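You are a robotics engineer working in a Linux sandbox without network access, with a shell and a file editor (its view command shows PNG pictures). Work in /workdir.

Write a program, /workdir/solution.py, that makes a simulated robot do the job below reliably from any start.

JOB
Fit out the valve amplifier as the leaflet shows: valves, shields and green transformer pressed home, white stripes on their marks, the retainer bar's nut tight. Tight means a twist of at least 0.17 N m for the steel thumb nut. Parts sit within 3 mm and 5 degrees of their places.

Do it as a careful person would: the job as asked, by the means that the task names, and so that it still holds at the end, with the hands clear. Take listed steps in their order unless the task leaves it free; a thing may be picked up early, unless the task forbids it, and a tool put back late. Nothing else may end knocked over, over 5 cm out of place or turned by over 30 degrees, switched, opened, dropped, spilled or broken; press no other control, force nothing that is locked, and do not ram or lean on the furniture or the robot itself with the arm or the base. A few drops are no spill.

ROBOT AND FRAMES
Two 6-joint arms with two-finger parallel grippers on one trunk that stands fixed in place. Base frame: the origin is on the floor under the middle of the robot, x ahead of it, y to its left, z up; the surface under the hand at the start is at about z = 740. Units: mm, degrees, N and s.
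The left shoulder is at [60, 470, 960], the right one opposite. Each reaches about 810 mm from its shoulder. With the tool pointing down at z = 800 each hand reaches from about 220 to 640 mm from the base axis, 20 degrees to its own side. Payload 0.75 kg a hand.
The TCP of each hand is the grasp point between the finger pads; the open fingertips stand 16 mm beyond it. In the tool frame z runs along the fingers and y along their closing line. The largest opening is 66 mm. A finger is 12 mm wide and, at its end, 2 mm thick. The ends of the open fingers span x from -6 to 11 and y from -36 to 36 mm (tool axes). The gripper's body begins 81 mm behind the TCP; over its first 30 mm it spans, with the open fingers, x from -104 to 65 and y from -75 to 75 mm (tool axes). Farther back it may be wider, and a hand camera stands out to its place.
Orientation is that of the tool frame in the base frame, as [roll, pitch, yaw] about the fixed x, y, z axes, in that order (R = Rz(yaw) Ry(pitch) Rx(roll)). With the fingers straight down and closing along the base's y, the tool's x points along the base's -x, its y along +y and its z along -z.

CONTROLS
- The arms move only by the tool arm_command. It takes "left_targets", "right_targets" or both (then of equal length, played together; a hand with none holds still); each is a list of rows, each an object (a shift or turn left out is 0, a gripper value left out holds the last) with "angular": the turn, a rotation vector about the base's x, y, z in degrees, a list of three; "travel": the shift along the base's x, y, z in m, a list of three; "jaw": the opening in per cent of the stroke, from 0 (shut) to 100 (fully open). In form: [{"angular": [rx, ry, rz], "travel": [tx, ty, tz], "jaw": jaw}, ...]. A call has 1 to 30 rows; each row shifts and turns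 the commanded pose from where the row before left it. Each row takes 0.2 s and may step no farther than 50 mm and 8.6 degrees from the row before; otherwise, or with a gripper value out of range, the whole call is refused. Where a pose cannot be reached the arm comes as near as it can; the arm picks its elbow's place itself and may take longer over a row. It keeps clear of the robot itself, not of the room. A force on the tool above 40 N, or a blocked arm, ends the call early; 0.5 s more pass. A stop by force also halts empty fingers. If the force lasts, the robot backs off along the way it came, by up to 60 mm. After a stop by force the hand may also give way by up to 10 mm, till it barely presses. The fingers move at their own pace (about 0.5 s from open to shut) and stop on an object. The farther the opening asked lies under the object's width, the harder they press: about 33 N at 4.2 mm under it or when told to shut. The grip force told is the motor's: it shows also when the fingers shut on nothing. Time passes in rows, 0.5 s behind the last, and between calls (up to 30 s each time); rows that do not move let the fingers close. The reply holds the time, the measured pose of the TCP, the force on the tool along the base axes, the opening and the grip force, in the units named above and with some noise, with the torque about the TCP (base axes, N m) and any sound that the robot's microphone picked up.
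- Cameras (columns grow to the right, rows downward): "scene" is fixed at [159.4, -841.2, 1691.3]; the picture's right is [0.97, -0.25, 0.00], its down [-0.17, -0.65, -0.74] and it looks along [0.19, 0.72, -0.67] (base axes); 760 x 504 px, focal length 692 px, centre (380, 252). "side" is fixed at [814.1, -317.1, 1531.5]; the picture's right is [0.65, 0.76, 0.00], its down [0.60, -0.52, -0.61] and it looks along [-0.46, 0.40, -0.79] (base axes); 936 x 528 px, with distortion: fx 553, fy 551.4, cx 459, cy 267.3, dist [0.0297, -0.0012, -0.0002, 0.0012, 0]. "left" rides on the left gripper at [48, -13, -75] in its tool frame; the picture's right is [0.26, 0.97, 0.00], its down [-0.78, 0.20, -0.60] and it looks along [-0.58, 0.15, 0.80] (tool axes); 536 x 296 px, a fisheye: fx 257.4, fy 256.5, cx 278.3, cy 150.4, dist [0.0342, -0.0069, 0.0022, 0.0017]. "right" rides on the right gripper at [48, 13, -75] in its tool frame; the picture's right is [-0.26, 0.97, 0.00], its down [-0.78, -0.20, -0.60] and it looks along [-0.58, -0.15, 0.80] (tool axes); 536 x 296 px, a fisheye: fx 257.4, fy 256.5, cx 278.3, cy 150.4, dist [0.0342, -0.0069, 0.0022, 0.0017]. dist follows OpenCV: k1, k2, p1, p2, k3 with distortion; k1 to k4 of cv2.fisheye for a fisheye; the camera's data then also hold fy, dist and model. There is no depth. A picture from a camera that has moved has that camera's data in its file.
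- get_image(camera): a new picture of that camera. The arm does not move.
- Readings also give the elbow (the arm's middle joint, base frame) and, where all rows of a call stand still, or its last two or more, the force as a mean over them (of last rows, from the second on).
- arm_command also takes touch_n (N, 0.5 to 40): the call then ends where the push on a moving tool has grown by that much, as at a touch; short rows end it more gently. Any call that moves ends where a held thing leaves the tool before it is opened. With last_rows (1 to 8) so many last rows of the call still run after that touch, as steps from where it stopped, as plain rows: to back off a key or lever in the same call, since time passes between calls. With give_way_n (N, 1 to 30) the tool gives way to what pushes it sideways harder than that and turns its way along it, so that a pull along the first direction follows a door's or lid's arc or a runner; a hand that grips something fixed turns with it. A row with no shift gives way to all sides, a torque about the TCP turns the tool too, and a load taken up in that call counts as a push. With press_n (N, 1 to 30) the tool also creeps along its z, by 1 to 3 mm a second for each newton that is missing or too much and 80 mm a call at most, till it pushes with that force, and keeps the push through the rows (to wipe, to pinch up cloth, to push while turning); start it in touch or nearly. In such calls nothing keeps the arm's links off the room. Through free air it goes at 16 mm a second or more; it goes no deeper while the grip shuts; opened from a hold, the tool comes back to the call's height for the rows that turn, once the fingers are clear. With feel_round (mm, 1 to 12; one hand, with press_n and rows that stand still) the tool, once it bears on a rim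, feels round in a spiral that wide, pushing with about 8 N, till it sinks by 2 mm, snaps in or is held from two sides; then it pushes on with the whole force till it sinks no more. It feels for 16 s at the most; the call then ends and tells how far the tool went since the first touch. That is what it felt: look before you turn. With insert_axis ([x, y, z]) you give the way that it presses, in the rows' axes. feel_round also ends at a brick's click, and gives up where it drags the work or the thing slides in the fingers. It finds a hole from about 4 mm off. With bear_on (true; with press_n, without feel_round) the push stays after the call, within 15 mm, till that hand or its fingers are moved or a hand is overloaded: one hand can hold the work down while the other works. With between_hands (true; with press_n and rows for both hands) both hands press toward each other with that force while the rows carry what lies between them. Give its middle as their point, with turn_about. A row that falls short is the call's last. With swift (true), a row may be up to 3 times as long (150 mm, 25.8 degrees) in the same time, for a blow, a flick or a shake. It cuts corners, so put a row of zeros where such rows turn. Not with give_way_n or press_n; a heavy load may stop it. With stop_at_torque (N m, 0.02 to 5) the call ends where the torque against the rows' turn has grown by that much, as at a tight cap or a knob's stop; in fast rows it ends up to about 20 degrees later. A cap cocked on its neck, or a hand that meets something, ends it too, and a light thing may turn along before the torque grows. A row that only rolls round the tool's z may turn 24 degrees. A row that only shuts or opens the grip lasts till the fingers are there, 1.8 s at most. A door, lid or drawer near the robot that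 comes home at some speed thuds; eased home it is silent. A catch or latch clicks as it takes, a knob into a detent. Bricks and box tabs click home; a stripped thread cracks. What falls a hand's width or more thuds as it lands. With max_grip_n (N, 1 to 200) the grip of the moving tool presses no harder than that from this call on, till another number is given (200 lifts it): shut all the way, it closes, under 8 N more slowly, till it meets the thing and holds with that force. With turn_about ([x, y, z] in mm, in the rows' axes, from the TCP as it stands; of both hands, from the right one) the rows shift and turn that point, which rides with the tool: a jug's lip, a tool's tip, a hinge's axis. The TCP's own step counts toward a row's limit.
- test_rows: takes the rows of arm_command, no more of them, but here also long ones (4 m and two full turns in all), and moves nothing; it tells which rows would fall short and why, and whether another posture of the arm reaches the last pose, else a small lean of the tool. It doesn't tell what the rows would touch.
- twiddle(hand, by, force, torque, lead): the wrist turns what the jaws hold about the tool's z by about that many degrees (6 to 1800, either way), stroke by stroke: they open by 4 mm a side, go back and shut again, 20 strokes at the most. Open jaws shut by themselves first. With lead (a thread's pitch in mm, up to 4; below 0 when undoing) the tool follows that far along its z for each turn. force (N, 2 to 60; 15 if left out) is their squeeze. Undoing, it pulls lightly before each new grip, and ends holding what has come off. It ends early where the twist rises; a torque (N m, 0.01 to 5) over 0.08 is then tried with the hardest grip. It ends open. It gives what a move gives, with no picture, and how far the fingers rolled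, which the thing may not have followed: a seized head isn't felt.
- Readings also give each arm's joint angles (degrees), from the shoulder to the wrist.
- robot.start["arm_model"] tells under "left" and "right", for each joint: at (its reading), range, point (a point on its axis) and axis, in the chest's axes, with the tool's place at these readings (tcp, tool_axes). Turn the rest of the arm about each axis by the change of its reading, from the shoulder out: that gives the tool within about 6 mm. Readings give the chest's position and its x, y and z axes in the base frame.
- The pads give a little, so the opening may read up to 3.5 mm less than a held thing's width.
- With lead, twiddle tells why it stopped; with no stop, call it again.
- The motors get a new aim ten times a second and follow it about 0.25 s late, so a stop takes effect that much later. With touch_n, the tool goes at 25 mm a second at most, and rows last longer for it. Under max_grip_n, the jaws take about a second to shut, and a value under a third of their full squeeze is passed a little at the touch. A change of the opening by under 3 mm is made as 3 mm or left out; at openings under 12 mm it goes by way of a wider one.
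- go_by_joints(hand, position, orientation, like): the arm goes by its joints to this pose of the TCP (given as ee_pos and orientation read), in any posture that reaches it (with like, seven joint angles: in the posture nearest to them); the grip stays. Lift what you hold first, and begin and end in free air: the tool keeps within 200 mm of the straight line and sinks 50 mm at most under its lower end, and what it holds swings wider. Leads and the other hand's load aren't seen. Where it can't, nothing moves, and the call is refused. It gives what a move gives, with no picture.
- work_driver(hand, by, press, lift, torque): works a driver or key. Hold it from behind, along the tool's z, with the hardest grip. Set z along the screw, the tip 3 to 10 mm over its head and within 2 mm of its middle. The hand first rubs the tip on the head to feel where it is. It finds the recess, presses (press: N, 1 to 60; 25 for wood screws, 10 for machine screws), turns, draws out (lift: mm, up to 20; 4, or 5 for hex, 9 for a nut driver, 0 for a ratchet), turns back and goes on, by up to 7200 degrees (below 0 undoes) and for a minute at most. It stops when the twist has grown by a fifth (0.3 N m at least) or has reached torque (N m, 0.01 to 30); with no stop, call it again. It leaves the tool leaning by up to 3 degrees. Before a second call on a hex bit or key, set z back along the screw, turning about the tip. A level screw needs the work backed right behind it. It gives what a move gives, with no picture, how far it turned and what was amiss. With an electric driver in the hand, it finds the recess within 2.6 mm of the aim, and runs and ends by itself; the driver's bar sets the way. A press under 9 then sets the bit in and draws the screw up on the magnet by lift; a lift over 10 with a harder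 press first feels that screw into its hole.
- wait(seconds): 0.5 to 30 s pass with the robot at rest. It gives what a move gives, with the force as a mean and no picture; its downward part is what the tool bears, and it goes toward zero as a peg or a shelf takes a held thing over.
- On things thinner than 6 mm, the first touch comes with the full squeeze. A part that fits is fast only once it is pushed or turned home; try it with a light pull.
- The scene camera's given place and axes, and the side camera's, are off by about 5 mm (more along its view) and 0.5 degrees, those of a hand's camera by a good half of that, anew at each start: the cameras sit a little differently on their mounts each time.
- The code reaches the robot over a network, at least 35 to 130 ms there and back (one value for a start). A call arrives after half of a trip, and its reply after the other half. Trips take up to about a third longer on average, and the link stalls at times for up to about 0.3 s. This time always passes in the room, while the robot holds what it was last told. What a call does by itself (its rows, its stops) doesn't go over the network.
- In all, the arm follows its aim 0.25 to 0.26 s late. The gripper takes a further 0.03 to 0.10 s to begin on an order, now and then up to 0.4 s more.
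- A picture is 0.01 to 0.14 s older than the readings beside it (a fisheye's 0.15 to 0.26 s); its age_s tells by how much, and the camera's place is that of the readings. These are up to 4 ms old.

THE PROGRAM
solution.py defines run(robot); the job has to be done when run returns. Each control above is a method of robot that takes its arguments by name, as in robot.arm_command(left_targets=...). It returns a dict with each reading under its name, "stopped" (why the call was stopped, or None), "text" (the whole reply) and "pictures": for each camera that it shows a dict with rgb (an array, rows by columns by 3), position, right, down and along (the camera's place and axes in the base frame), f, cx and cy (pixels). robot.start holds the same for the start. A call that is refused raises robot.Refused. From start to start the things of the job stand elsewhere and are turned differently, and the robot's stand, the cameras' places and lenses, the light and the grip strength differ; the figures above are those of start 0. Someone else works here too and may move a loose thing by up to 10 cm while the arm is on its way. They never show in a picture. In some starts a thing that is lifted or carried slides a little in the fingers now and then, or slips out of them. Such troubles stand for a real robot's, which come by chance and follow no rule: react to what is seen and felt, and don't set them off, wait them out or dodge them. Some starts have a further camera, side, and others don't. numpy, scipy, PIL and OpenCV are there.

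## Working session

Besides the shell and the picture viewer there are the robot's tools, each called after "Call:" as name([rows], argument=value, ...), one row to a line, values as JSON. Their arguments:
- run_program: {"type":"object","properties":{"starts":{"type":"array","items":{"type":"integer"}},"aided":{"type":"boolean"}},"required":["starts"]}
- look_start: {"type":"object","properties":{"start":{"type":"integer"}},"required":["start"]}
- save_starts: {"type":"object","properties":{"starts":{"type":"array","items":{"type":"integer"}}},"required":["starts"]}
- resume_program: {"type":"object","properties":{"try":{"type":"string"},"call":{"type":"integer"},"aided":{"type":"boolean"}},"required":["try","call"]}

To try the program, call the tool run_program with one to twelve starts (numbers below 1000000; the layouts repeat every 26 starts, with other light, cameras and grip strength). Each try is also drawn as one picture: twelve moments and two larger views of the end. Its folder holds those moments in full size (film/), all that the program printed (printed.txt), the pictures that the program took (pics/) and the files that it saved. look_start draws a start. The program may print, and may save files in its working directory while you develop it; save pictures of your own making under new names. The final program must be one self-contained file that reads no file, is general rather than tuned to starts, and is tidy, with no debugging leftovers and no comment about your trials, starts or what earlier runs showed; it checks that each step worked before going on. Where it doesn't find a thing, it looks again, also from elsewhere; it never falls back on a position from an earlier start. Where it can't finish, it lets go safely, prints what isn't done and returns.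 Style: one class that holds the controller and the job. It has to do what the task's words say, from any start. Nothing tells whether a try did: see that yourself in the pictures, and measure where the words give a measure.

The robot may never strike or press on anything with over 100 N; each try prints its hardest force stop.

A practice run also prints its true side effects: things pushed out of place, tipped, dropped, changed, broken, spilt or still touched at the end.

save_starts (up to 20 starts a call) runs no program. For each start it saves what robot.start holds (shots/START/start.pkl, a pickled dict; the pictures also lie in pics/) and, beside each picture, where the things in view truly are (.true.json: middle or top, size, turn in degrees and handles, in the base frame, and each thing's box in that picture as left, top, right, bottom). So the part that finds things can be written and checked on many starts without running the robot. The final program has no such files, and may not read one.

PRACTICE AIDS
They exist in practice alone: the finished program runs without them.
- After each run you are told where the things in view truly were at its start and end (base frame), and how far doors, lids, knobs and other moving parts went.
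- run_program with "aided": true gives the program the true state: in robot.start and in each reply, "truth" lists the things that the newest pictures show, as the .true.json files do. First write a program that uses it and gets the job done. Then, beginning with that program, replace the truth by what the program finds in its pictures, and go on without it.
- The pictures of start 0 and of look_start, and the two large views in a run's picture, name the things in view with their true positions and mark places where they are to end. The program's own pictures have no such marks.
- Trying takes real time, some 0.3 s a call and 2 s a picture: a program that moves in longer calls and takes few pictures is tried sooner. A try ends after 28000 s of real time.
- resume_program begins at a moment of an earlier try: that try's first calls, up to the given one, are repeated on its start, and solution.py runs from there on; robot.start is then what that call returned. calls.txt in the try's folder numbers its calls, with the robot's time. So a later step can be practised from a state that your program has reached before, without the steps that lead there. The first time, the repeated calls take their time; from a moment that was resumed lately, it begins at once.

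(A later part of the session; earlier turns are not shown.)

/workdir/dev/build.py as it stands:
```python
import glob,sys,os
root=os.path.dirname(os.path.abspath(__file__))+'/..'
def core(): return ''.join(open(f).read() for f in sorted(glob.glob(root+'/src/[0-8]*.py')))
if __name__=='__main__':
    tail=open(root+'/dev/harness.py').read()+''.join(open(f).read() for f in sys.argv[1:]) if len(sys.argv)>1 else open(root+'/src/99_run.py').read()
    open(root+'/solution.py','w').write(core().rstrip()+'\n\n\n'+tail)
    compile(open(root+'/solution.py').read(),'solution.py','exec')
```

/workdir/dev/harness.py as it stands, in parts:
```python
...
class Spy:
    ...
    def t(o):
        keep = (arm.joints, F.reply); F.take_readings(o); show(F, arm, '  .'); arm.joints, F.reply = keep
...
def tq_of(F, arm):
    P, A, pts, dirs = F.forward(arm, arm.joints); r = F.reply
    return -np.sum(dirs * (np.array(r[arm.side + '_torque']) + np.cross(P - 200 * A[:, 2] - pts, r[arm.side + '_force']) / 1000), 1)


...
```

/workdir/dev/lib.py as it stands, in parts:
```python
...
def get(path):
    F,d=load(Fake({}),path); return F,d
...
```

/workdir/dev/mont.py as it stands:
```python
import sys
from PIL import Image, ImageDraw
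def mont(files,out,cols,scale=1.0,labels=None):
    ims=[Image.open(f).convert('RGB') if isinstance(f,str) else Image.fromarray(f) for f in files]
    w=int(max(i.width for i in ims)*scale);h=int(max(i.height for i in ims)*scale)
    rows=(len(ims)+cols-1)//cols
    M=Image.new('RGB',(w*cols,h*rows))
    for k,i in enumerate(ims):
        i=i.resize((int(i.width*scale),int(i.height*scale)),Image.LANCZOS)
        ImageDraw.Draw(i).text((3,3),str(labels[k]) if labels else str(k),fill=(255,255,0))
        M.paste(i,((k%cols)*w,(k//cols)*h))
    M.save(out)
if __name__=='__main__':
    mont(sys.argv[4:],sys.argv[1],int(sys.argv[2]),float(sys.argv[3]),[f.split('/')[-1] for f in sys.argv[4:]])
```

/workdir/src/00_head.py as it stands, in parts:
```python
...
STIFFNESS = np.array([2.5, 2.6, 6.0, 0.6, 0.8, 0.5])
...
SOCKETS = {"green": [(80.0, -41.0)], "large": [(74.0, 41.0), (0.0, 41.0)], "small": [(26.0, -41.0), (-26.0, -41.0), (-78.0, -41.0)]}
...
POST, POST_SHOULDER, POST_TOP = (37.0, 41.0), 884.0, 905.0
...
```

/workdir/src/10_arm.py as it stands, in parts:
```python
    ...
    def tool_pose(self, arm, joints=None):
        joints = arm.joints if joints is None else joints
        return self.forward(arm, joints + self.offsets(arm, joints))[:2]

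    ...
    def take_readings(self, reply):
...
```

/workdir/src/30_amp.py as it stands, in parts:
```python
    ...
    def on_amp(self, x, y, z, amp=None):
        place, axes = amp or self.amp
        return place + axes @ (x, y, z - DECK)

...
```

View /tmp/m.png

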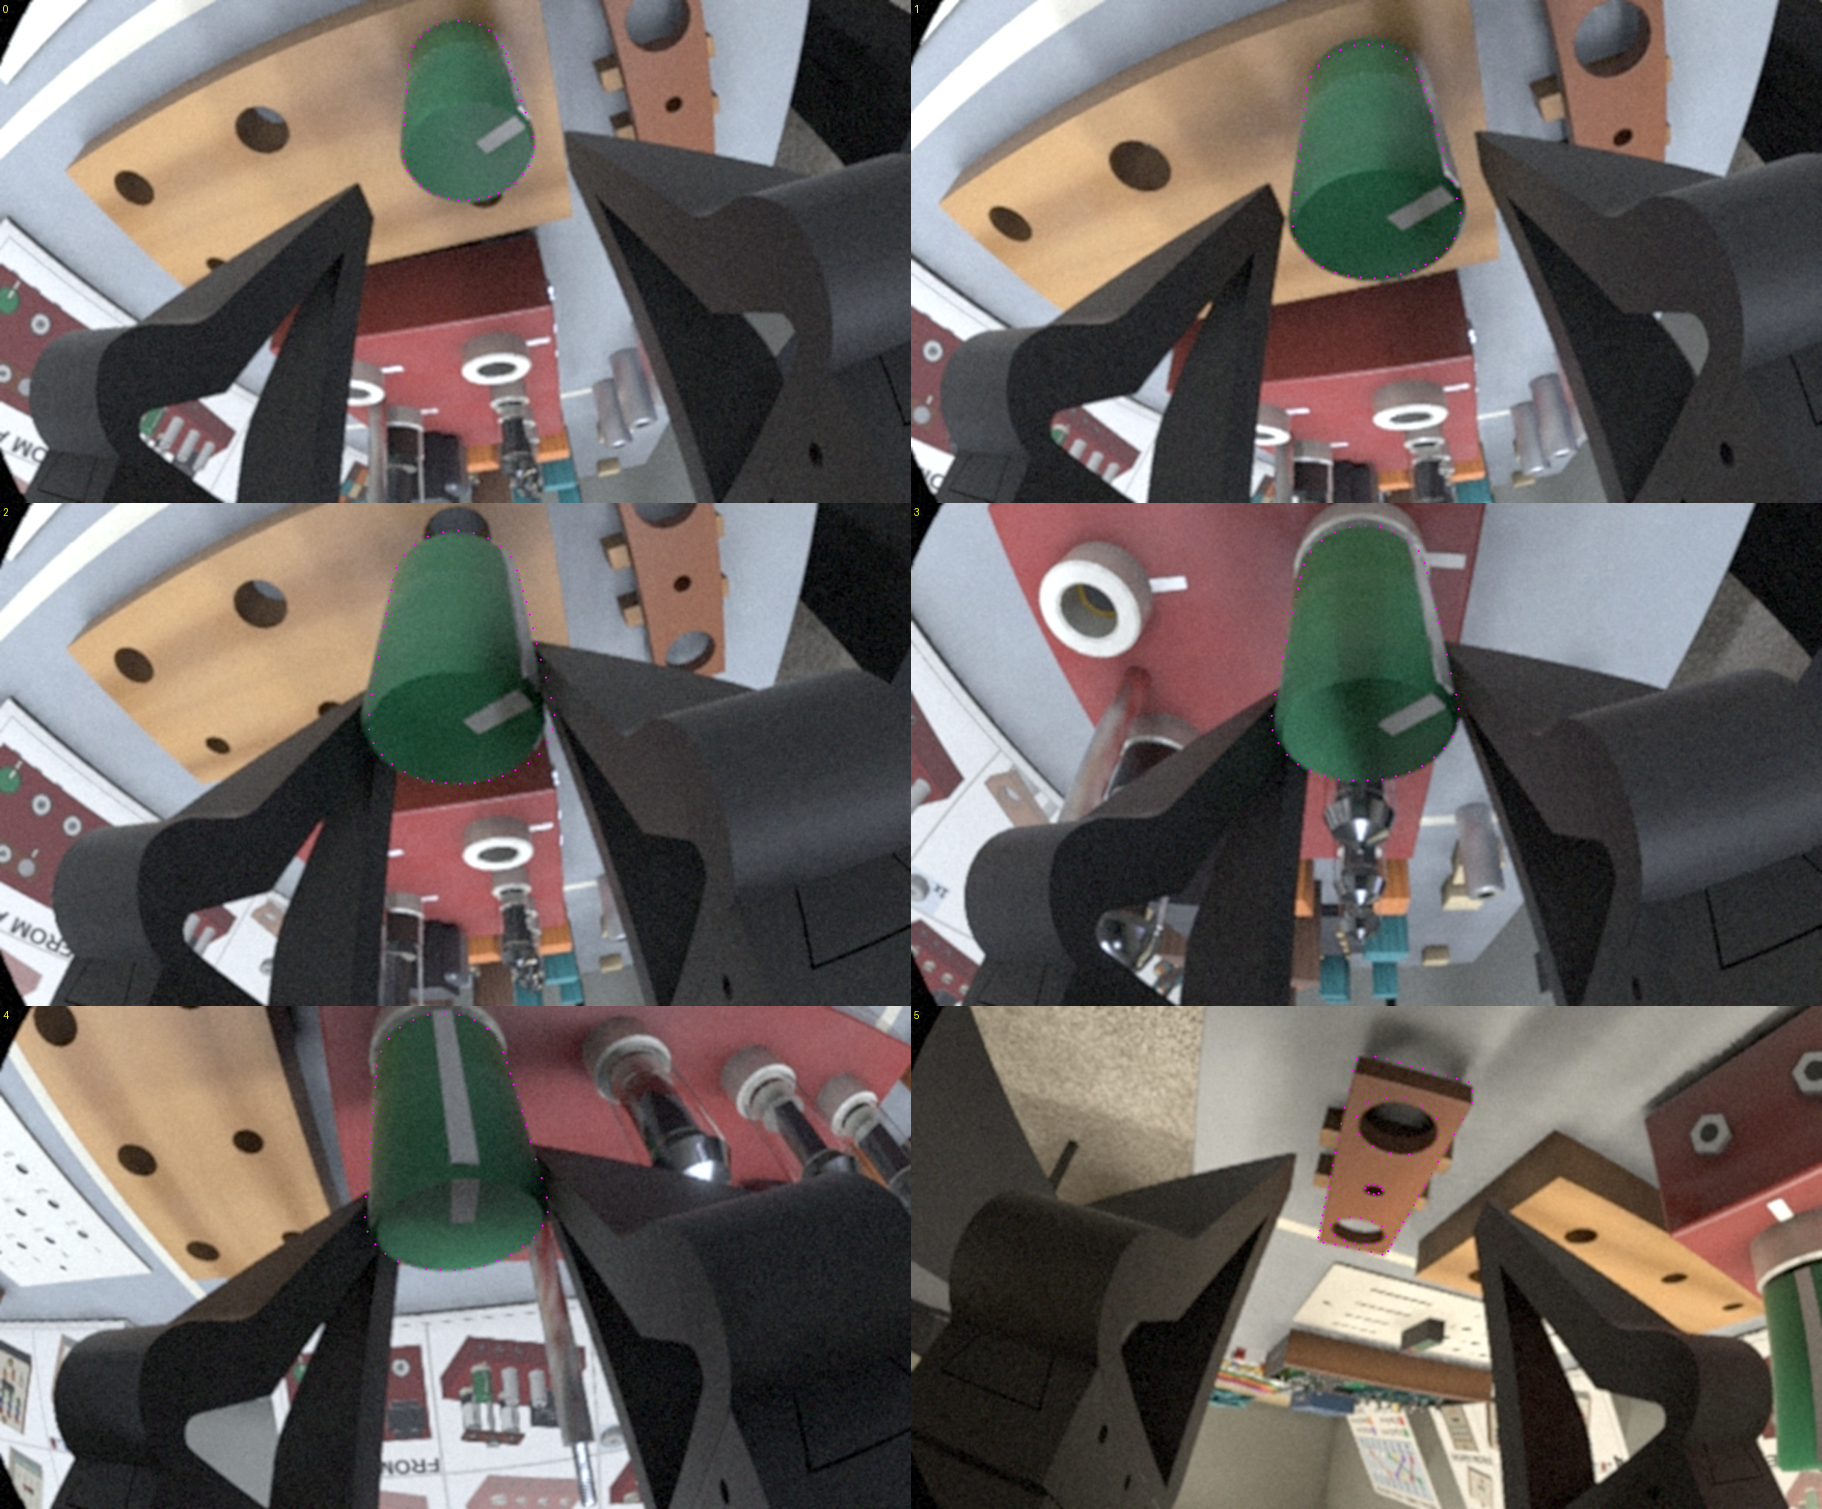

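```bash
cd /workdir/dev; cat > tr3.py <<'EOF'
from lib import *
F,d=get(glob.glob('/workdir/runs/'+sys.argv[1]+'.pkl')[0]); a,b=int(sys.argv[2]),int(sys.argv[3]); V=d['views']; arm=V[-1].arm
kind,foot,frame=V[-1].held; P,A=V[-1].tool; pt=(foot-P)@A; ax=A.T@frame[:,2]
spots=[F.on_amp(*q,0) for s in list(SOCKETS.values())+[[POST]] for q in s]; ref=min(spots,key=lambda s:np.hypot(*(s-foot)[:2]))*(1,1,0)
for n,name,kw,r in d['log']:
    if n>b or n<a: continue
    if name=='get_image':
        T=r.get('truth') or []; print(n,'image',[(t['name'][:7],t['centre'][2],t['tilt']) for t in T if t['centre'][2]>815 and 'ampl' not in t['name']]); continue
    F.take_readings(r); P,A=F.tool_pose(arm); rows=kw.get(arm.side+'_targets',[]); f=lambda v,n=1:' '.join(f'%5.{n}f'%x for x in v)
    print(n,'cmd',f(sum(np.array(x['travel'])*1000 for x in rows)),'| foot',f(P+A@pt-ref),'tilt',f(np.degrees((A@ax)[:2])),'| F',f(r[arm.side+'_force']),'| tq/k',f(tq_of(F,arm)/STIFFNESS,2),'gap',arm.gap,[l for l in r['text'].split('\n') if 'heard' in l] or '')
EOF
python3 tr3.py 037*/m7 354 367; python3 tr3.py 037*/m10 488 507;  python3 tr3.py 037*/m11 525 542; python3 tr3.py 037*/m9 449 469; grep -n "pop" /workdir/runs/0[0-3]*/printed.txt | head -20
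```

```text
354 image [('large v', 840.0, 0), ('small v', 824.0, 0), ('small v', 824.0, 0), ('small v', 824.0, 0), ('green t', 825.0, 6)]
355 cmd  -0.8   0.9  15.7 | foot   1.7   0.9 791.9 tilt  -0.3   0.4 | F   8.1   8.1   4.8 | tq/k  0.46  0.36  0.32  0.21 -0.84  0.28 gap 31.5 
356 image [('large v', 840.0, 0), ('small v', 824.0, 0), ('small v', 824.0, 0), ('small v', 824.0, 0), ('green t', 824.0, 5)]
357 cmd  -2.4  -1.9  -9.6 | foot   1.5   1.0 791.8 tilt  -0.3   0.3 | F   2.7  -1.5   5.3 | tq/k  0.62  1.03  0.24  0.21 -0.05  0.17 gap 31.5 
358 cmd   0.2   0.4  -7.6 | foot   1.8   1.2 791.6 tilt  -0.4   0.3 | F   0.7  -4.2  11.1 | tq/k  0.61  2.01  0.33  0.17 -0.93  0.38 gap 31.5 
359 cmd   0.6  -3.2  -3.8 | foot   1.6   1.0 791.5 tilt  -0.1   0.3 | F  -8.3 -15.6   8.0 | tq/k  0.34  2.16  0.06  0.54  0.15  0.44 gap 31.5 
360 cmd  -2.6  -2.9 -10.4 | foot   1.7   1.3 791.1 tilt  -0.0   0.2 | F  -5.4  -9.2  15.0 | tq/k  0.12  3.22  0.46  0.21 -0.28  0.33 gap 31.5 
361 cmd  -2.0  -2.2  -7.7 | foot   1.0   1.2 790.8 tilt   0.2   0.2 | F  -8.1 -13.1  18.7 | tq/k  0.09  4.21  0.59  0.35  0.06  0.37 gap 31.5 
362 cmd  -2.1  -2.3  -7.7 | foot   0.7   1.3 790.7 tilt   0.3   0.3 | F   1.0  -0.2  25.9 | tq/k  0.21  4.93  1.11  0.03 -0.75  0.21 gap 31.5 
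363 cmd  -2.1  -2.4  -7.6 | foot  -1.3   0.6 789.2 tilt   0.5   0.4 | F   0.6   0.5  29.2 | tq/k  0.04  5.54  1.25  0.26 -0.89  0.39 gap 31.5 ['heard: snap']
364 cmd  11.4  14.7  56.9 | foot  -0.7   0.6 791.4 tilt   0.6   0.3 | F  -7.2 -14.4  -4.5 | tq/k  0.39 -0.36 -0.48  0.33  0.21  0.33 gap 31.5 ['heard: pop']
365 cmd   0.7  -0.2   2.2 | foot  -0.7   0.5 792.7 tilt   0.8   0.3 | F  -7.9 -13.3  -4.5 | tq/k  0.14 -0.37 -0.46  0.40  0.20  0.36 gap 31.5 
366 cmd   0.0   0.0   0.0 | foot   0.3   5.1 794.5 tilt   0.5  -0.7 | F  -1.4  -1.7  -3.7 | tq/k -0.03 -0.64 -0.20 -0.06  0.09 -0.08 gap 44.5 
367 cmd   1.4   3.9  45.3 | foot   2.1  10.4 828.1 tilt   0.4  -1.6 | F   1.1  -0.5  -6.8 | tq/k  0.24 -1.26 -0.27  0.15  0.38 -0.01 gap 44.5 
488 cmd   1.4   0.1  -8.4 | foot   0.9   1.0 855.2 tilt  -0.3  -0.1 | F   3.0  -3.3   4.7 | tq/k -0.08  0.51  0.23 -0.11 -0.52  0.03 gap 27.8 
489 cmd  -2.1   1.0  -0.4 | foot   1.8   2.2 853.7 tilt  -0.4  -0.2 | F   2.6  -2.2   3.2 | tq/k  0.05  0.60  0.28  0.15  0.53  0.13 gap 27.8 
490 cmd  -0.8  -1.3   0.2 | foot   0.3   0.7 853.3 tilt  -0.1   0.1 | F   2.9  -3.8   3.0 | tq/k -0.12  0.44  0.27  0.14  0.34  0.07 gap 27.8 
491 cmd  -0.0  -0.6   0.1 | foot  -1.0   1.6 852.8 tilt   0.1  -0.2 | F  -3.5   2.9   1.2 | tq/k -0.05  0.59  0.04  0.08  0.51  0.02 gap 27.8 
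492 cmd   0.5  -1.0   0.3 | foot  -0.7   0.2 852.1 tilt  -0.1   0.1 | F  -0.8   2.2   1.4 | tq/k  0.18  0.50  0.09  0.19  0.46  0.20 gap 27.8 
493 cmd   0.3  -0.3   0.1 | foot  -0.2  -0.2 852.0 tilt  -0.2   0.2 | F  -4.8   4.5   1.4 | tq/k -0.03  0.72  0.02  0.15  0.51  0.13 gap 27.8 
494 cmd  -0.6   0.6  -5.7 | foot  -1.5   0.6 848.6 tilt   0.1  -0.2 | F  -3.9   3.9   1.1 | tq/k  0.03  0.59  0.01 -0.11  0.43 -0.07 gap 27.8 
495 cmd  -0.6   0.6  -5.7 | foot  -2.7   1.2 843.1 tilt   0.5  -0.6 | F   0.7  -0.3   4.9 | tq/k  0.05  0.78  0.19 -0.10 -0.36 -0.10 gap 27.8 
496 cmd  -0.8   0.7  -6.9 | foot  -2.2   0.4 839.3 tilt   0.6  -0.6 | F  -7.9   9.0   1.9 | tq/k  0.18  1.09 -0.04  0.13  0.75  0.13 gap 27.8 
497 cmd   1.5  -1.3  -0.6 | foot  -2.9   1.4 833.2 tilt   1.1  -1.0 | F   1.9  -2.3   3.7 | tq/k -0.10  0.44  0.17  0.13 -0.47  0.10 gap 27.8 ['heard: pop']
498 cmd   0.6  -0.7 -16.8 | foot   0.4  -0.6 819.5 tilt  -0.5  -0.0 | F   4.3  -3.5   4.8 | tq/k  0.08  0.56  0.27  0.00 -0.48  0.01 gap 27.8 ['heard: snap']
499 cmd   0.5   2.3 -13.5 | foot  -1.1   0.3 807.0 tilt  -0.1   0.0 | F   2.8  -3.7   5.4 | tq/k -0.17  0.72  0.28  0.16 -0.52  0.11 gap 27.8 
500 cmd  -0.8   0.8  -6.4 | foot  -1.1   0.4 802.5 tilt  -0.0  -0.1 | F   4.5  -5.3   5.4 | tq/k -0.15  0.69  0.34 -0.07 -0.44  0.01 gap 27.8 
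501 cmd   0.3  -0.0  -6.2 | foot  -0.5   0.5 796.5 tilt  -0.1  -0.1 | F   2.7  -3.2   5.4 | tq/k -0.10  0.77  0.28  0.03 -0.43  0.02 gap 27.8 
502 cmd  -0.5  -1.9  -5.1 | foot  -0.3  -0.0 790.4 tilt   0.0  -0.2 | F  -0.4   2.0   7.4 | tq/k  0.22  1.33  0.24 -0.05 -0.31 -0.08 gap 27.8 
503 cmd  -2.3   3.9 -14.1 | foot  -0.3  -0.2 789.7 tilt   0.0  -0.4 | F  -6.0   6.1  15.2 | tq/k  0.05  3.01  0.44 -0.18 -0.11 -0.21 gap 27.8 
504 cmd   5.1  -6.2  21.8 | foot  -0.2  -0.4 790.0 tilt   0.0  -0.4 | F  -2.3   4.1   3.9 | tq/k  0.30  0.88  0.08 -0.16  0.15 -0.21 gap 27.8 
505 cmd   0.1  -0.2   0.4 | foot  -0.2  -0.2 790.2 tilt   0.0  -0.4 | F  -2.7   3.6   3.6 | tq/k  0.17  0.88  0.09 -0.13  0.34 -0.14 gap 27.8 
506 cmd   0.0   0.0   0.0 | foot   0.0   0.0 790.2 tilt  -0.1  -0.4 | F  -1.4   2.5   1.9 | tq/k  0.15  0.40  0.01 -0.09 -0.06 -0.02 gap 38.8 
507 cmd   1.9   0.2  69.1 | foot  -2.4   0.6 840.5 tilt   0.5  -0.6 | F  -2.7   2.5  -8.6 | tq/k -0.01 -1.32 -0.41 -0.12  0.44 -0.01 gap 38.8 
525 cmd   1.2   1.8  -6.0 | foot  -0.6   0.7 854.3 tilt  -0.3  -0.1 | F   2.5  -3.3   5.6 | tq/k -0.16  0.60  0.27  0.10 -0.54  0.07 gap 27.8 
526 cmd  -2.1  -1.7  -0.2 | foot  -1.7   0.9 852.4 tilt  -0.2  -0.5 | F  -1.1   2.3   2.3 | tq/k  0.16  0.51  0.05  0.12  0.01  0.11 gap 27.8 
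527 cmd   1.1  -0.6   0.3 | foot   0.3  -1.0 852.9 tilt  -0.8   0.0 | F   1.4  -1.3   1.7 | tq/k -0.00  0.35  0.18  0.10  0.48  0.06 gap 27.8 
528 cmd  -1.0   0.9  -8.8 | foot  -1.4   0.2 846.7 tilt  -0.1  -0.5 | F   2.2  -2.1   4.9 | tq/k -0.02  0.73  0.30  0.12  0.10  0.05 gap 27.8 
529 cmd  -0.8   0.8  -7.1 | foot  -1.7   0.8 842.6 tilt   0.2  -0.7 | F  -0.2   1.2   5.6 | tq/k  0.12  0.97  0.21  0.18 -0.10  0.12 gap 27.8 
530 cmd   0.9  -0.7  -3.8 | foot  -2.0   1.2 834.2 tilt   0.6  -1.0 | F  -1.1   1.3   2.9 | tq/k  0.04  0.66  0.13  0.13  0.29  0.07 gap 27.8 ['heard: pop']
531 cmd   1.2   0.9 -19.7 | foot   0.0   0.8 816.6 tilt   0.2  -0.6 | F   3.6  -3.3   6.0 | tq/k -0.03  0.72  0.32  0.00 -0.49  0.04 gap 27.8 ['heard: snap']
532 cmd  -2.1  -1.8 -10.1 | foot   0.2  -0.5 807.3 tilt  -0.4   0.1 | F   4.4  -4.1   5.4 | tq/k -0.05  0.62  0.33  0.11 -0.44  0.13 gap 27.8 
533 cmd   1.4   2.2  -1.9 | foot   0.4  -0.5 805.0 tilt  -0.5   0.1 | F   4.0  -3.3   5.3 | tq/k  0.03  0.62  0.30  0.06 -0.47 -0.01 gap 27.8 
534 cmd  -1.3   1.4  -0.5 | foot  -0.3   0.4 803.6 tilt  -0.2  -0.1 | F   2.6  -3.6   5.6 | tq/k -0.18  0.96  0.41  0.14  0.40  0.15 gap 27.5 ['heard: pop']
535 cmd   1.7  -1.2  -3.0 | foot  -0.4   0.6 802.3 tilt  -0.1  -0.0 | F   3.1  -3.2   5.9 | tq/k -0.07  0.77  0.32  0.02 -0.38  0.02 gap 27.2 
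536 cmd  -1.9  -0.9  -5.8 | foot  -0.3   0.6 796.9 tilt  -0.2  -0.1 | F   5.6  -3.8   5.7 | tq/k  0.15  0.71  0.38 -0.04 -0.34  0.00 gap 27.2 
537 cmd   0.7  -1.2  -5.3 | foot  -0.1   0.5 792.3 tilt  -0.2  -0.1 | F   1.8   1.4   8.3 | tq/k  0.40  1.28  0.29 -0.09 -0.43 -0.08 gap 27.2 
538 cmd  -4.1   5.8 -12.8 | foot  -0.2   1.0 791.4 tilt  -0.1  -0.3 | F  -6.8   5.8  13.0 | tq/k -0.01  2.63  0.36 -0.12  0.67 -0.07 gap 27.2 
539 cmd   5.8  -5.1  19.5 | foot  -0.3   0.9 791.8 tilt   0.0  -0.2 | F   5.5  -4.6   2.1 | tq/k  0.04  0.26  0.32  0.06  0.22  0.04 gap 27.2 
540 cmd  -0.0  -0.1   0.4 | foot  -0.2   0.8 791.8 tilt  -0.0  -0.1 | F   3.2  -2.5   2.8 | tq/k  0.04  0.43  0.25  0.09  0.15  0.08 gap 27.2 
541 cmd   0.0   0.0   0.0 | foot  -0.7   0.8 791.6 tilt   0.1  -0.1 | F   1.9  -2.9   0.5 | tq/k -0.15  0.11  0.16  0.06  0.33  0.02 gap 39.2 
542 cmd   1.8  -0.0  68.9 | foot  -5.8   4.0 843.3 tilt   1.0  -0.6 | F  -2.9   1.1  -8.5 | tq/k -0.19 -1.19 -0.38 -0.13  0.44 -0.01 gap 39.2 
449 cmd   0.5  -0.6   0.2 | foot   0.3   0.3 848.9 tilt   0.1  -0.0 | F   2.5  -3.4   2.4 | tq/k -0.06  0.38  0.22  0.22  0.38  0.14 gap 27.8 
450 cmd  -0.6   0.7  -9.2 | foot  -1.9   1.6 842.2 tilt   1.0  -0.6 | F  -7.2  10.6   1.2 | tq/k  0.24  0.99 -0.05  0.07  0.45  0.07 gap 27.8 
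451 cmd  -0.2   0.2  -4.8 | foot  -1.8   0.9 840.3 tilt   0.8  -0.5 | F   3.9  -4.5   5.7 | tq/k  0.02  0.72  0.30  0.08 -0.44  0.05 gap 27.8 
452 cmd   1.5   0.1  -5.2 | foot  -2.3   1.8 832.7 tilt   1.3  -1.0 | F  -2.7   3.6   2.6 | tq/k  0.05  0.61  0.02 -0.04 -0.34 -0.05 gap 27.5 
453 cmd   0.0   0.1 -20.4 | foot  -1.8   0.4 813.6 tilt   1.0  -0.2 | F  -1.0   0.1   4.5 | tq/k -0.15  0.80  0.15  0.13 -0.41  0.05 gap 27.5 
454 cmd   2.1   0.6  -7.4 | foot   0.7   1.1 806.3 tilt   0.1  -0.5 | F   0.1  -0.2   4.8 | tq/k  0.01  0.80  0.16 -0.14 -0.48 -0.16 gap 27.5 
455 cmd  -2.8  -2.2   0.0 | foot   0.4   0.6 805.0 tilt   0.0  -0.4 | F   2.3  -1.6   4.5 | tq/k  0.16  0.66  0.20  0.08 -0.47  0.00 gap 27.5 
456 cmd   0.6  -0.6  -6.1 | foot   1.0   0.0 801.6 tilt  -0.1  -0.3 | F   4.5  -4.9   8.3 | tq/k  0.07  1.24  0.42  0.11 -0.63  0.02 gap 27.5 
457 cmd   0.5  -0.8  -1.2 | foot   1.2  -0.3 801.6 tilt  -0.1  -0.2 | F  -1.5   2.4   8.0 | tq/k  0.07  1.48  0.24  0.07 -0.63  0.01 gap 27.5 
458 cmd   0.5  -0.3  -2.4 | foot   1.8  -1.1 801.4 tilt  -0.3  -0.0 | F  -8.7   9.9   9.5 | tq/k -0.11  2.10  0.11  0.09 -0.67  0.08 gap 27.5 
459 cmd  -0.4   4.1   1.1 | foot   1.5  -0.8 801.3 tilt   0.0   0.0 | F  -4.6   6.2   5.1 | tq/k  0.11  1.42  0.16 -0.25  0.50 -0.16 gap 27.5 
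460 cmd  -3.4  -3.4   0.0 | foot  -0.3   0.4 799.9 tilt   0.2  -0.5 | F  -9.0  13.4   2.5 | tq/k  0.33  1.21 -0.09 -0.15  0.66 -0.06 gap 27.5 
461 cmd   5.4   2.0   0.3 | foot  -0.1   0.4 795.2 tilt   0.4  -0.6 | F  -2.3   2.0   3.1 | tq/k -0.11  0.59  0.04  0.13 -0.39  0.05 gap 27.5 
462 cmd   0.2  -0.1  -7.0 | foot   0.5  -0.3 790.8 tilt   0.3  -0.4 | F   1.4  -3.9   5.6 | tq/k -0.29  0.82  0.25  0.03 -0.61 -0.03 gap 27.5 
463 cmd  -4.7   2.2 -14.2 | foot   0.5  -0.7 789.2 tilt   0.5  -0.5 | F  -4.2   4.4  11.7 | tq/k -0.08  2.52  0.43  0.15  0.07  0.00 gap 27.5 
464 cmd  -2.3   3.2  -9.9 | foot   0.5  -0.6 789.0 tilt   0.5  -0.6 | F  -8.5  10.3  14.9 | tq/k  0.01  3.49  0.50 -0.05  0.49 -0.02 gap 27.5 
465 cmd  -1.8   2.5  -7.4 | foot   0.1  -0.3 788.0 tilt   0.7  -0.6 | F  -5.8   6.0  18.3 | tq/k -0.12  3.89  0.69 -0.18  0.04 -0.13 gap 27.5 ['heard: snap']
466 cmd   8.8 -12.1  39.6 | foot  -0.0  -0.5 788.2 tilt   0.7  -0.6 | F  -3.7   4.3  -4.1 | tq/k -0.03 -0.53 -0.24  0.22  0.44  0.12 gap 27.5 
467 cmd  -0.2  -0.2   0.2 | foot  -0.0  -0.6 788.2 tilt   0.7  -0.6 | F   0.6   0.8  -3.0 | tq/k  0.21 -0.48 -0.09  0.06  0.37  0.02 gap 27.5 
468 cmd   0.0   0.0   0.0 | foot  -0.8  -0.6 786.0 tilt   0.7  -0.4 | F   6.8  -8.5   0.1 | tq/k -0.04 -0.39  0.16  0.15 -0.41  0.06 gap 39.5 
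469 cmd   0.3   0.8  59.0 | foot  -2.7  -1.2 828.9 tilt   1.4  -0.7 | F  -2.4   2.9  -7.5 | tq/k -0.00 -1.21 -0.36 -0.08  0.41  0.00 gap 39.5 
/workdir/runs/026_start0/printed.txt:16:   HEARD 367 ['heard: pop']
/workdir/runs/026_start0/printed.txt:17:  .        #367 t423.8 pad [411.9   32.44 860.33] lean 18.8 roll 2.5 head -74.8 F [ 4.5 -5.1  4.9] gap 27.5 31.9  heard: pop
/workdir/runs/027_start0/printed.txt:6:   HEARD 357 ['heard: pop']
/workdir/runs/027_start0/printed.txt:7:  .        #357 t416.6 pad [411.99  31.58 859.48] lean 16.1 roll 0.6 head -75.0 F [ 2.6 -2.5  4.6] gap 27.5 32.6  heard: pop
/workdir/runs/037_start0/printed.txt:149:   HEARD 364 ['heard: pop']
/workdir/runs/037_start0/printed.txt:212:   HEARD 497 ['heard: pop']
/workdir/runs/037_start0/printed.txt:229:   HEARD 530 ['heard: pop']
/workdir/runs/037_start0/printed.txt:232:   HEARD 534 ['heard: pop']
```

```bash
cd /workdir/dev; python3 tr3.py 037*/m7 326 354; python3 tr3.py 037*/m3 175 186
```

```text
326 cmd  -0.8  -0.9  -0.4 | foot   1.0  -3.2 805.4 tilt  -0.9   6.8 | F  -1.3  -3.1   0.5 | tq/k  0.19  0.33  0.02  0.17  0.36  0.11 gap 31.8 
327 cmd  -0.7  -1.4  -0.5 | foot  -2.0  -5.6 805.2 tilt  -0.3   7.6 | F  -4.7  -6.5   0.5 | tq/k  0.05  0.42 -0.09  0.14  0.08  0.13 gap 31.8 
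328 cmd   0.5  -0.5  -0.0 | foot  -1.1  -6.1 805.0 tilt  -0.3   7.6 | F  -5.5  -8.3  -0.7 | tq/k  0.17  0.35 -0.13  0.15  0.38  0.10 gap 31.8 
329 cmd  -1.0  -1.2  -9.7 | foot  -2.9  -7.3 799.0 tilt   0.1   7.9 | F  -1.8  -4.6   1.5 | tq/k  0.29  0.52  0.02  0.15  0.17  0.12 gap 31.8 
330 cmd  -0.8  -1.1  -8.0 | foot  -2.7  -9.3 791.7 tilt   0.3   8.6 | F  -5.4 -10.1   0.1 | tq/k  0.41  0.43 -0.16  0.08  0.14  0.12 gap 31.8 
331 cmd   1.1   1.2  -4.1 | foot  -2.8  -8.8 789.9 tilt   0.4   8.5 | F  -7.0 -10.1   4.7 | tq/k  0.15  1.16 -0.06  0.23 -0.59  0.11 gap 31.8 
332 cmd   1.4  -0.9  -0.7 | foot  -2.6  -8.6 789.9 tilt   0.4   8.4 | F  -3.9  -6.1   5.8 | tq/k  0.14  1.22  0.07  0.24 -0.61  0.13 gap 31.8 
333 cmd   0.3   0.1  -4.5 | foot  -1.8  -6.8 789.4 tilt   0.2   8.1 | F  -7.0  -8.6   9.7 | tq/k -0.04  2.11  0.18  0.18 -0.70  0.08 gap 31.5 
334 image [('large v', 840.0, 0), ('small v', 824.0, 0), ('small v', 824.0, 0), ('small v', 824.0, 0), ('green t', 824.0, 2)]
335 cmd  -2.1   0.4   5.1 | foot   1.6  -3.3 789.5 tilt  -3.9   5.2 | F  -3.7  -2.9   8.1 | tq/k -0.16  1.69  0.26  0.01 -0.40 -0.23 gap 31.5 
336 image [('large v', 840.0, 0), ('small v', 824.0, 0), ('small v', 824.0, 0), ('small v', 824.0, 0), ('green t', 824.0, 4)]
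337 cmd  -2.3  -3.4  -1.7 | foot   3.9  -2.2 789.4 tilt  -5.0   3.5 | F -15.0 -14.4   5.6 | tq/k -0.25  1.93  0.08 -0.08  0.26 -0.07 gap 31.5 
338 cmd  -2.4  -2.5  -2.2 | foot   6.2  -0.8 789.3 tilt  -5.9   2.3 | F -17.9 -17.1   3.6 | tq/k -0.33  1.68  0.08 -0.32  0.35 -0.12 gap 31.5 
339 image [('large v', 840.0, 0), ('small v', 824.0, 0), ('small v', 824.0, 0), ('small v', 824.0, 0), ('green t', 824.0, 2)]
340 cmd   1.0   1.2   9.5 | foot   6.7  -0.9 789.7 tilt  -6.0   2.6 | F   7.5   8.5   5.3 | tq/k -0.07  0.69  0.26 -0.09 -0.46 -0.07 gap 31.5 
341 cmd   0.0   0.0   0.0 | foot   8.0  -2.1 789.2 tilt  -6.2   2.8 | F  -1.7  -1.7   1.0 | tq/k -0.03  0.23  0.01 -0.17 -0.23 -0.05 gap 44.5 
342 cmd   0.9   0.6   6.4 | foot   3.3  -8.3 775.8 tilt  -3.6   5.1 | F  15.2  15.6  -4.4 | tq/k  0.09 -1.59 -0.02 -0.00 -0.18  0.02 gap 44.5 
343 cmd  -0.7   4.9  17.5 | foot   3.5  -6.2 790.6 tilt  -4.0   5.4 | F  -0.1  -1.5  -6.5 | tq/k  0.25 -1.28 -0.28 -0.15  0.38  0.01 gap 44.5 
344 cmd   0.0   0.0   0.0 | foot   3.8  -5.6 792.6 tilt  -4.0   5.3 | F  11.2   9.3   0.4 | tq/k  0.44 -0.40  0.12 -0.14 -0.07 -0.01 gap 31.8 
345 cmd  -3.5  -4.5 -21.6 | foot   6.6  -1.5 791.6 tilt  -6.2   1.2 | F -17.7 -19.9  -0.9 | tq/k  0.13  0.73 -0.11 -0.14  0.27 -0.16 gap 31.5 
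346 cmd   0.7  -1.1   7.9 | foot   6.6  -1.5 791.8 tilt  -6.2   1.2 | F  -3.4  -3.9  -0.5 | tq/k  0.05  0.11 -0.02  0.24  0.20 -0.05 gap 31.5 
347 cmd   0.0   0.0   0.0 | foot   6.0  -0.8 792.3 tilt  -6.0   1.0 | F  -6.3  -6.7  -3.1 | tq/k -0.04 -0.32 -0.15  0.19  0.26  0.09 gap 44.5 
348 cmd   4.8   4.4  10.9 | foot   4.9  -4.4 791.9 tilt  -4.9   4.1 | F  -3.3  -1.8  -5.4 | tq/k -0.24 -0.95 -0.25  0.08  0.36  0.02 gap 44.5 
349 cmd   0.0   0.0   0.0 | foot   4.9  -4.1 792.1 tilt  -4.8   4.0 | F  15.4  17.3  -0.1 | tq/k -0.15 -0.92  0.17  0.23 -0.48  0.05 gap 31.5 
350 cmd  -3.7  -1.1 -17.5 | foot   6.2  -1.8 792.5 tilt  -5.6   2.4 | F -12.8 -14.9   1.1 | tq/k  0.23  0.89 -0.06 -0.14  0.09 -0.35 gap 31.5 
351 image [('large v', 840.0, 0), ('small v', 824.0, 0), ('small v', 824.0, 0), ('small v', 824.0, 0), ('green t', 825.0, 1)]
352 cmd   2.6   1.2  13.8 | foot   3.6  -1.9 791.5 tilt  -3.3   1.6 | F  14.5  14.1   1.7 | tq/k  0.10 -0.51  0.17  0.39 -0.81 -0.11 gap 31.5 
353 cmd  10.0   0.3 -20.6 | foot   0.2  -0.1 792.3 tilt   2.1   2.8 | F -12.5 -20.4   5.2 | tq/k  0.19  1.86 -0.12  0.14  0.17  0.26 gap 31.5 
354 image [('large v', 840.0, 0), ('small v', 824.0, 0), ('small v', 824.0, 0), ('small v', 824.0, 0), ('green t', 825.0, 6)]
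175 cmd   0.2   0.9  -2.2 | foot   1.8   0.6 792.0 tilt  -1.5   0.3 | F -11.6   8.2   2.7 | tq/k -0.07  1.07  0.02  0.17  0.25 -0.15 gap 31.5 
176 image [('large v', 841.0, 0)]
177 cmd   0.4   0.6  -1.3 | foot   1.7   0.0 792.1 tilt  -1.0   0.7 | F -24.2  18.6   1.9 | tq/k  0.14  1.48  0.04 -0.02  0.46 -0.06 gap 31.5 
178 cmd  -0.3  -1.6   9.2 | foot   1.7   0.0 792.1 tilt  -1.0   0.7 | F  11.5  -7.6   4.2 | tq/k  0.13  0.38  0.19 -0.16 -0.53 -0.00 gap 31.5 
179 cmd   0.0   0.0   0.0 | foot   2.0   0.6 791.6 tilt  -1.1   0.5 | F   9.1  -5.8   2.2 | tq/k  0.15  0.03  0.09 -0.17 -0.48 -0.07 gap 44.5 
180 cmd  -0.2  -0.4   9.4 | foot   1.1   3.5 784.8 tilt  -0.5  -0.0 | F  24.4 -18.4  -2.6 | tq/k -0.03 -1.55  0.12 -0.04 -0.50 -0.00 gap 44.5 
181 cmd   1.5  -3.4  12.0 | foot   0.7   0.8 792.9 tilt  -0.5  -0.2 | F   3.1  -0.9  -6.2 | tq/k  0.27 -1.43 -0.27 -0.16  0.05  0.00 gap 44.5 
182 cmd   0.0   0.0   0.0 | foot   1.2   0.7 795.9 tilt  -0.6  -0.1 | F  -8.3   6.9  -6.7 | tq/k  0.16 -1.03 -0.38 -0.11  0.35 -0.15 gap 31.2 
183 cmd  -2.6   2.3 -19.7 | foot   1.1   1.1 795.7 tilt  -1.4   0.1 | F  -3.3   3.3   2.4 | tq/k  0.17  0.65  0.07  0.33 -0.03 -0.12 gap 31.2 
184 image [('large v', 844.0, 1)]
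185 cmd   0.6  -5.2   3.6 | foot   0.3   1.2 794.0 tilt  -1.2  -1.3 | F -14.5  16.8  -1.0 | tq/k  0.22  0.62 -0.38 -0.06  0.45 -0.03 gap 31.2 
186 image [('large v', 842.0, 1)]
```

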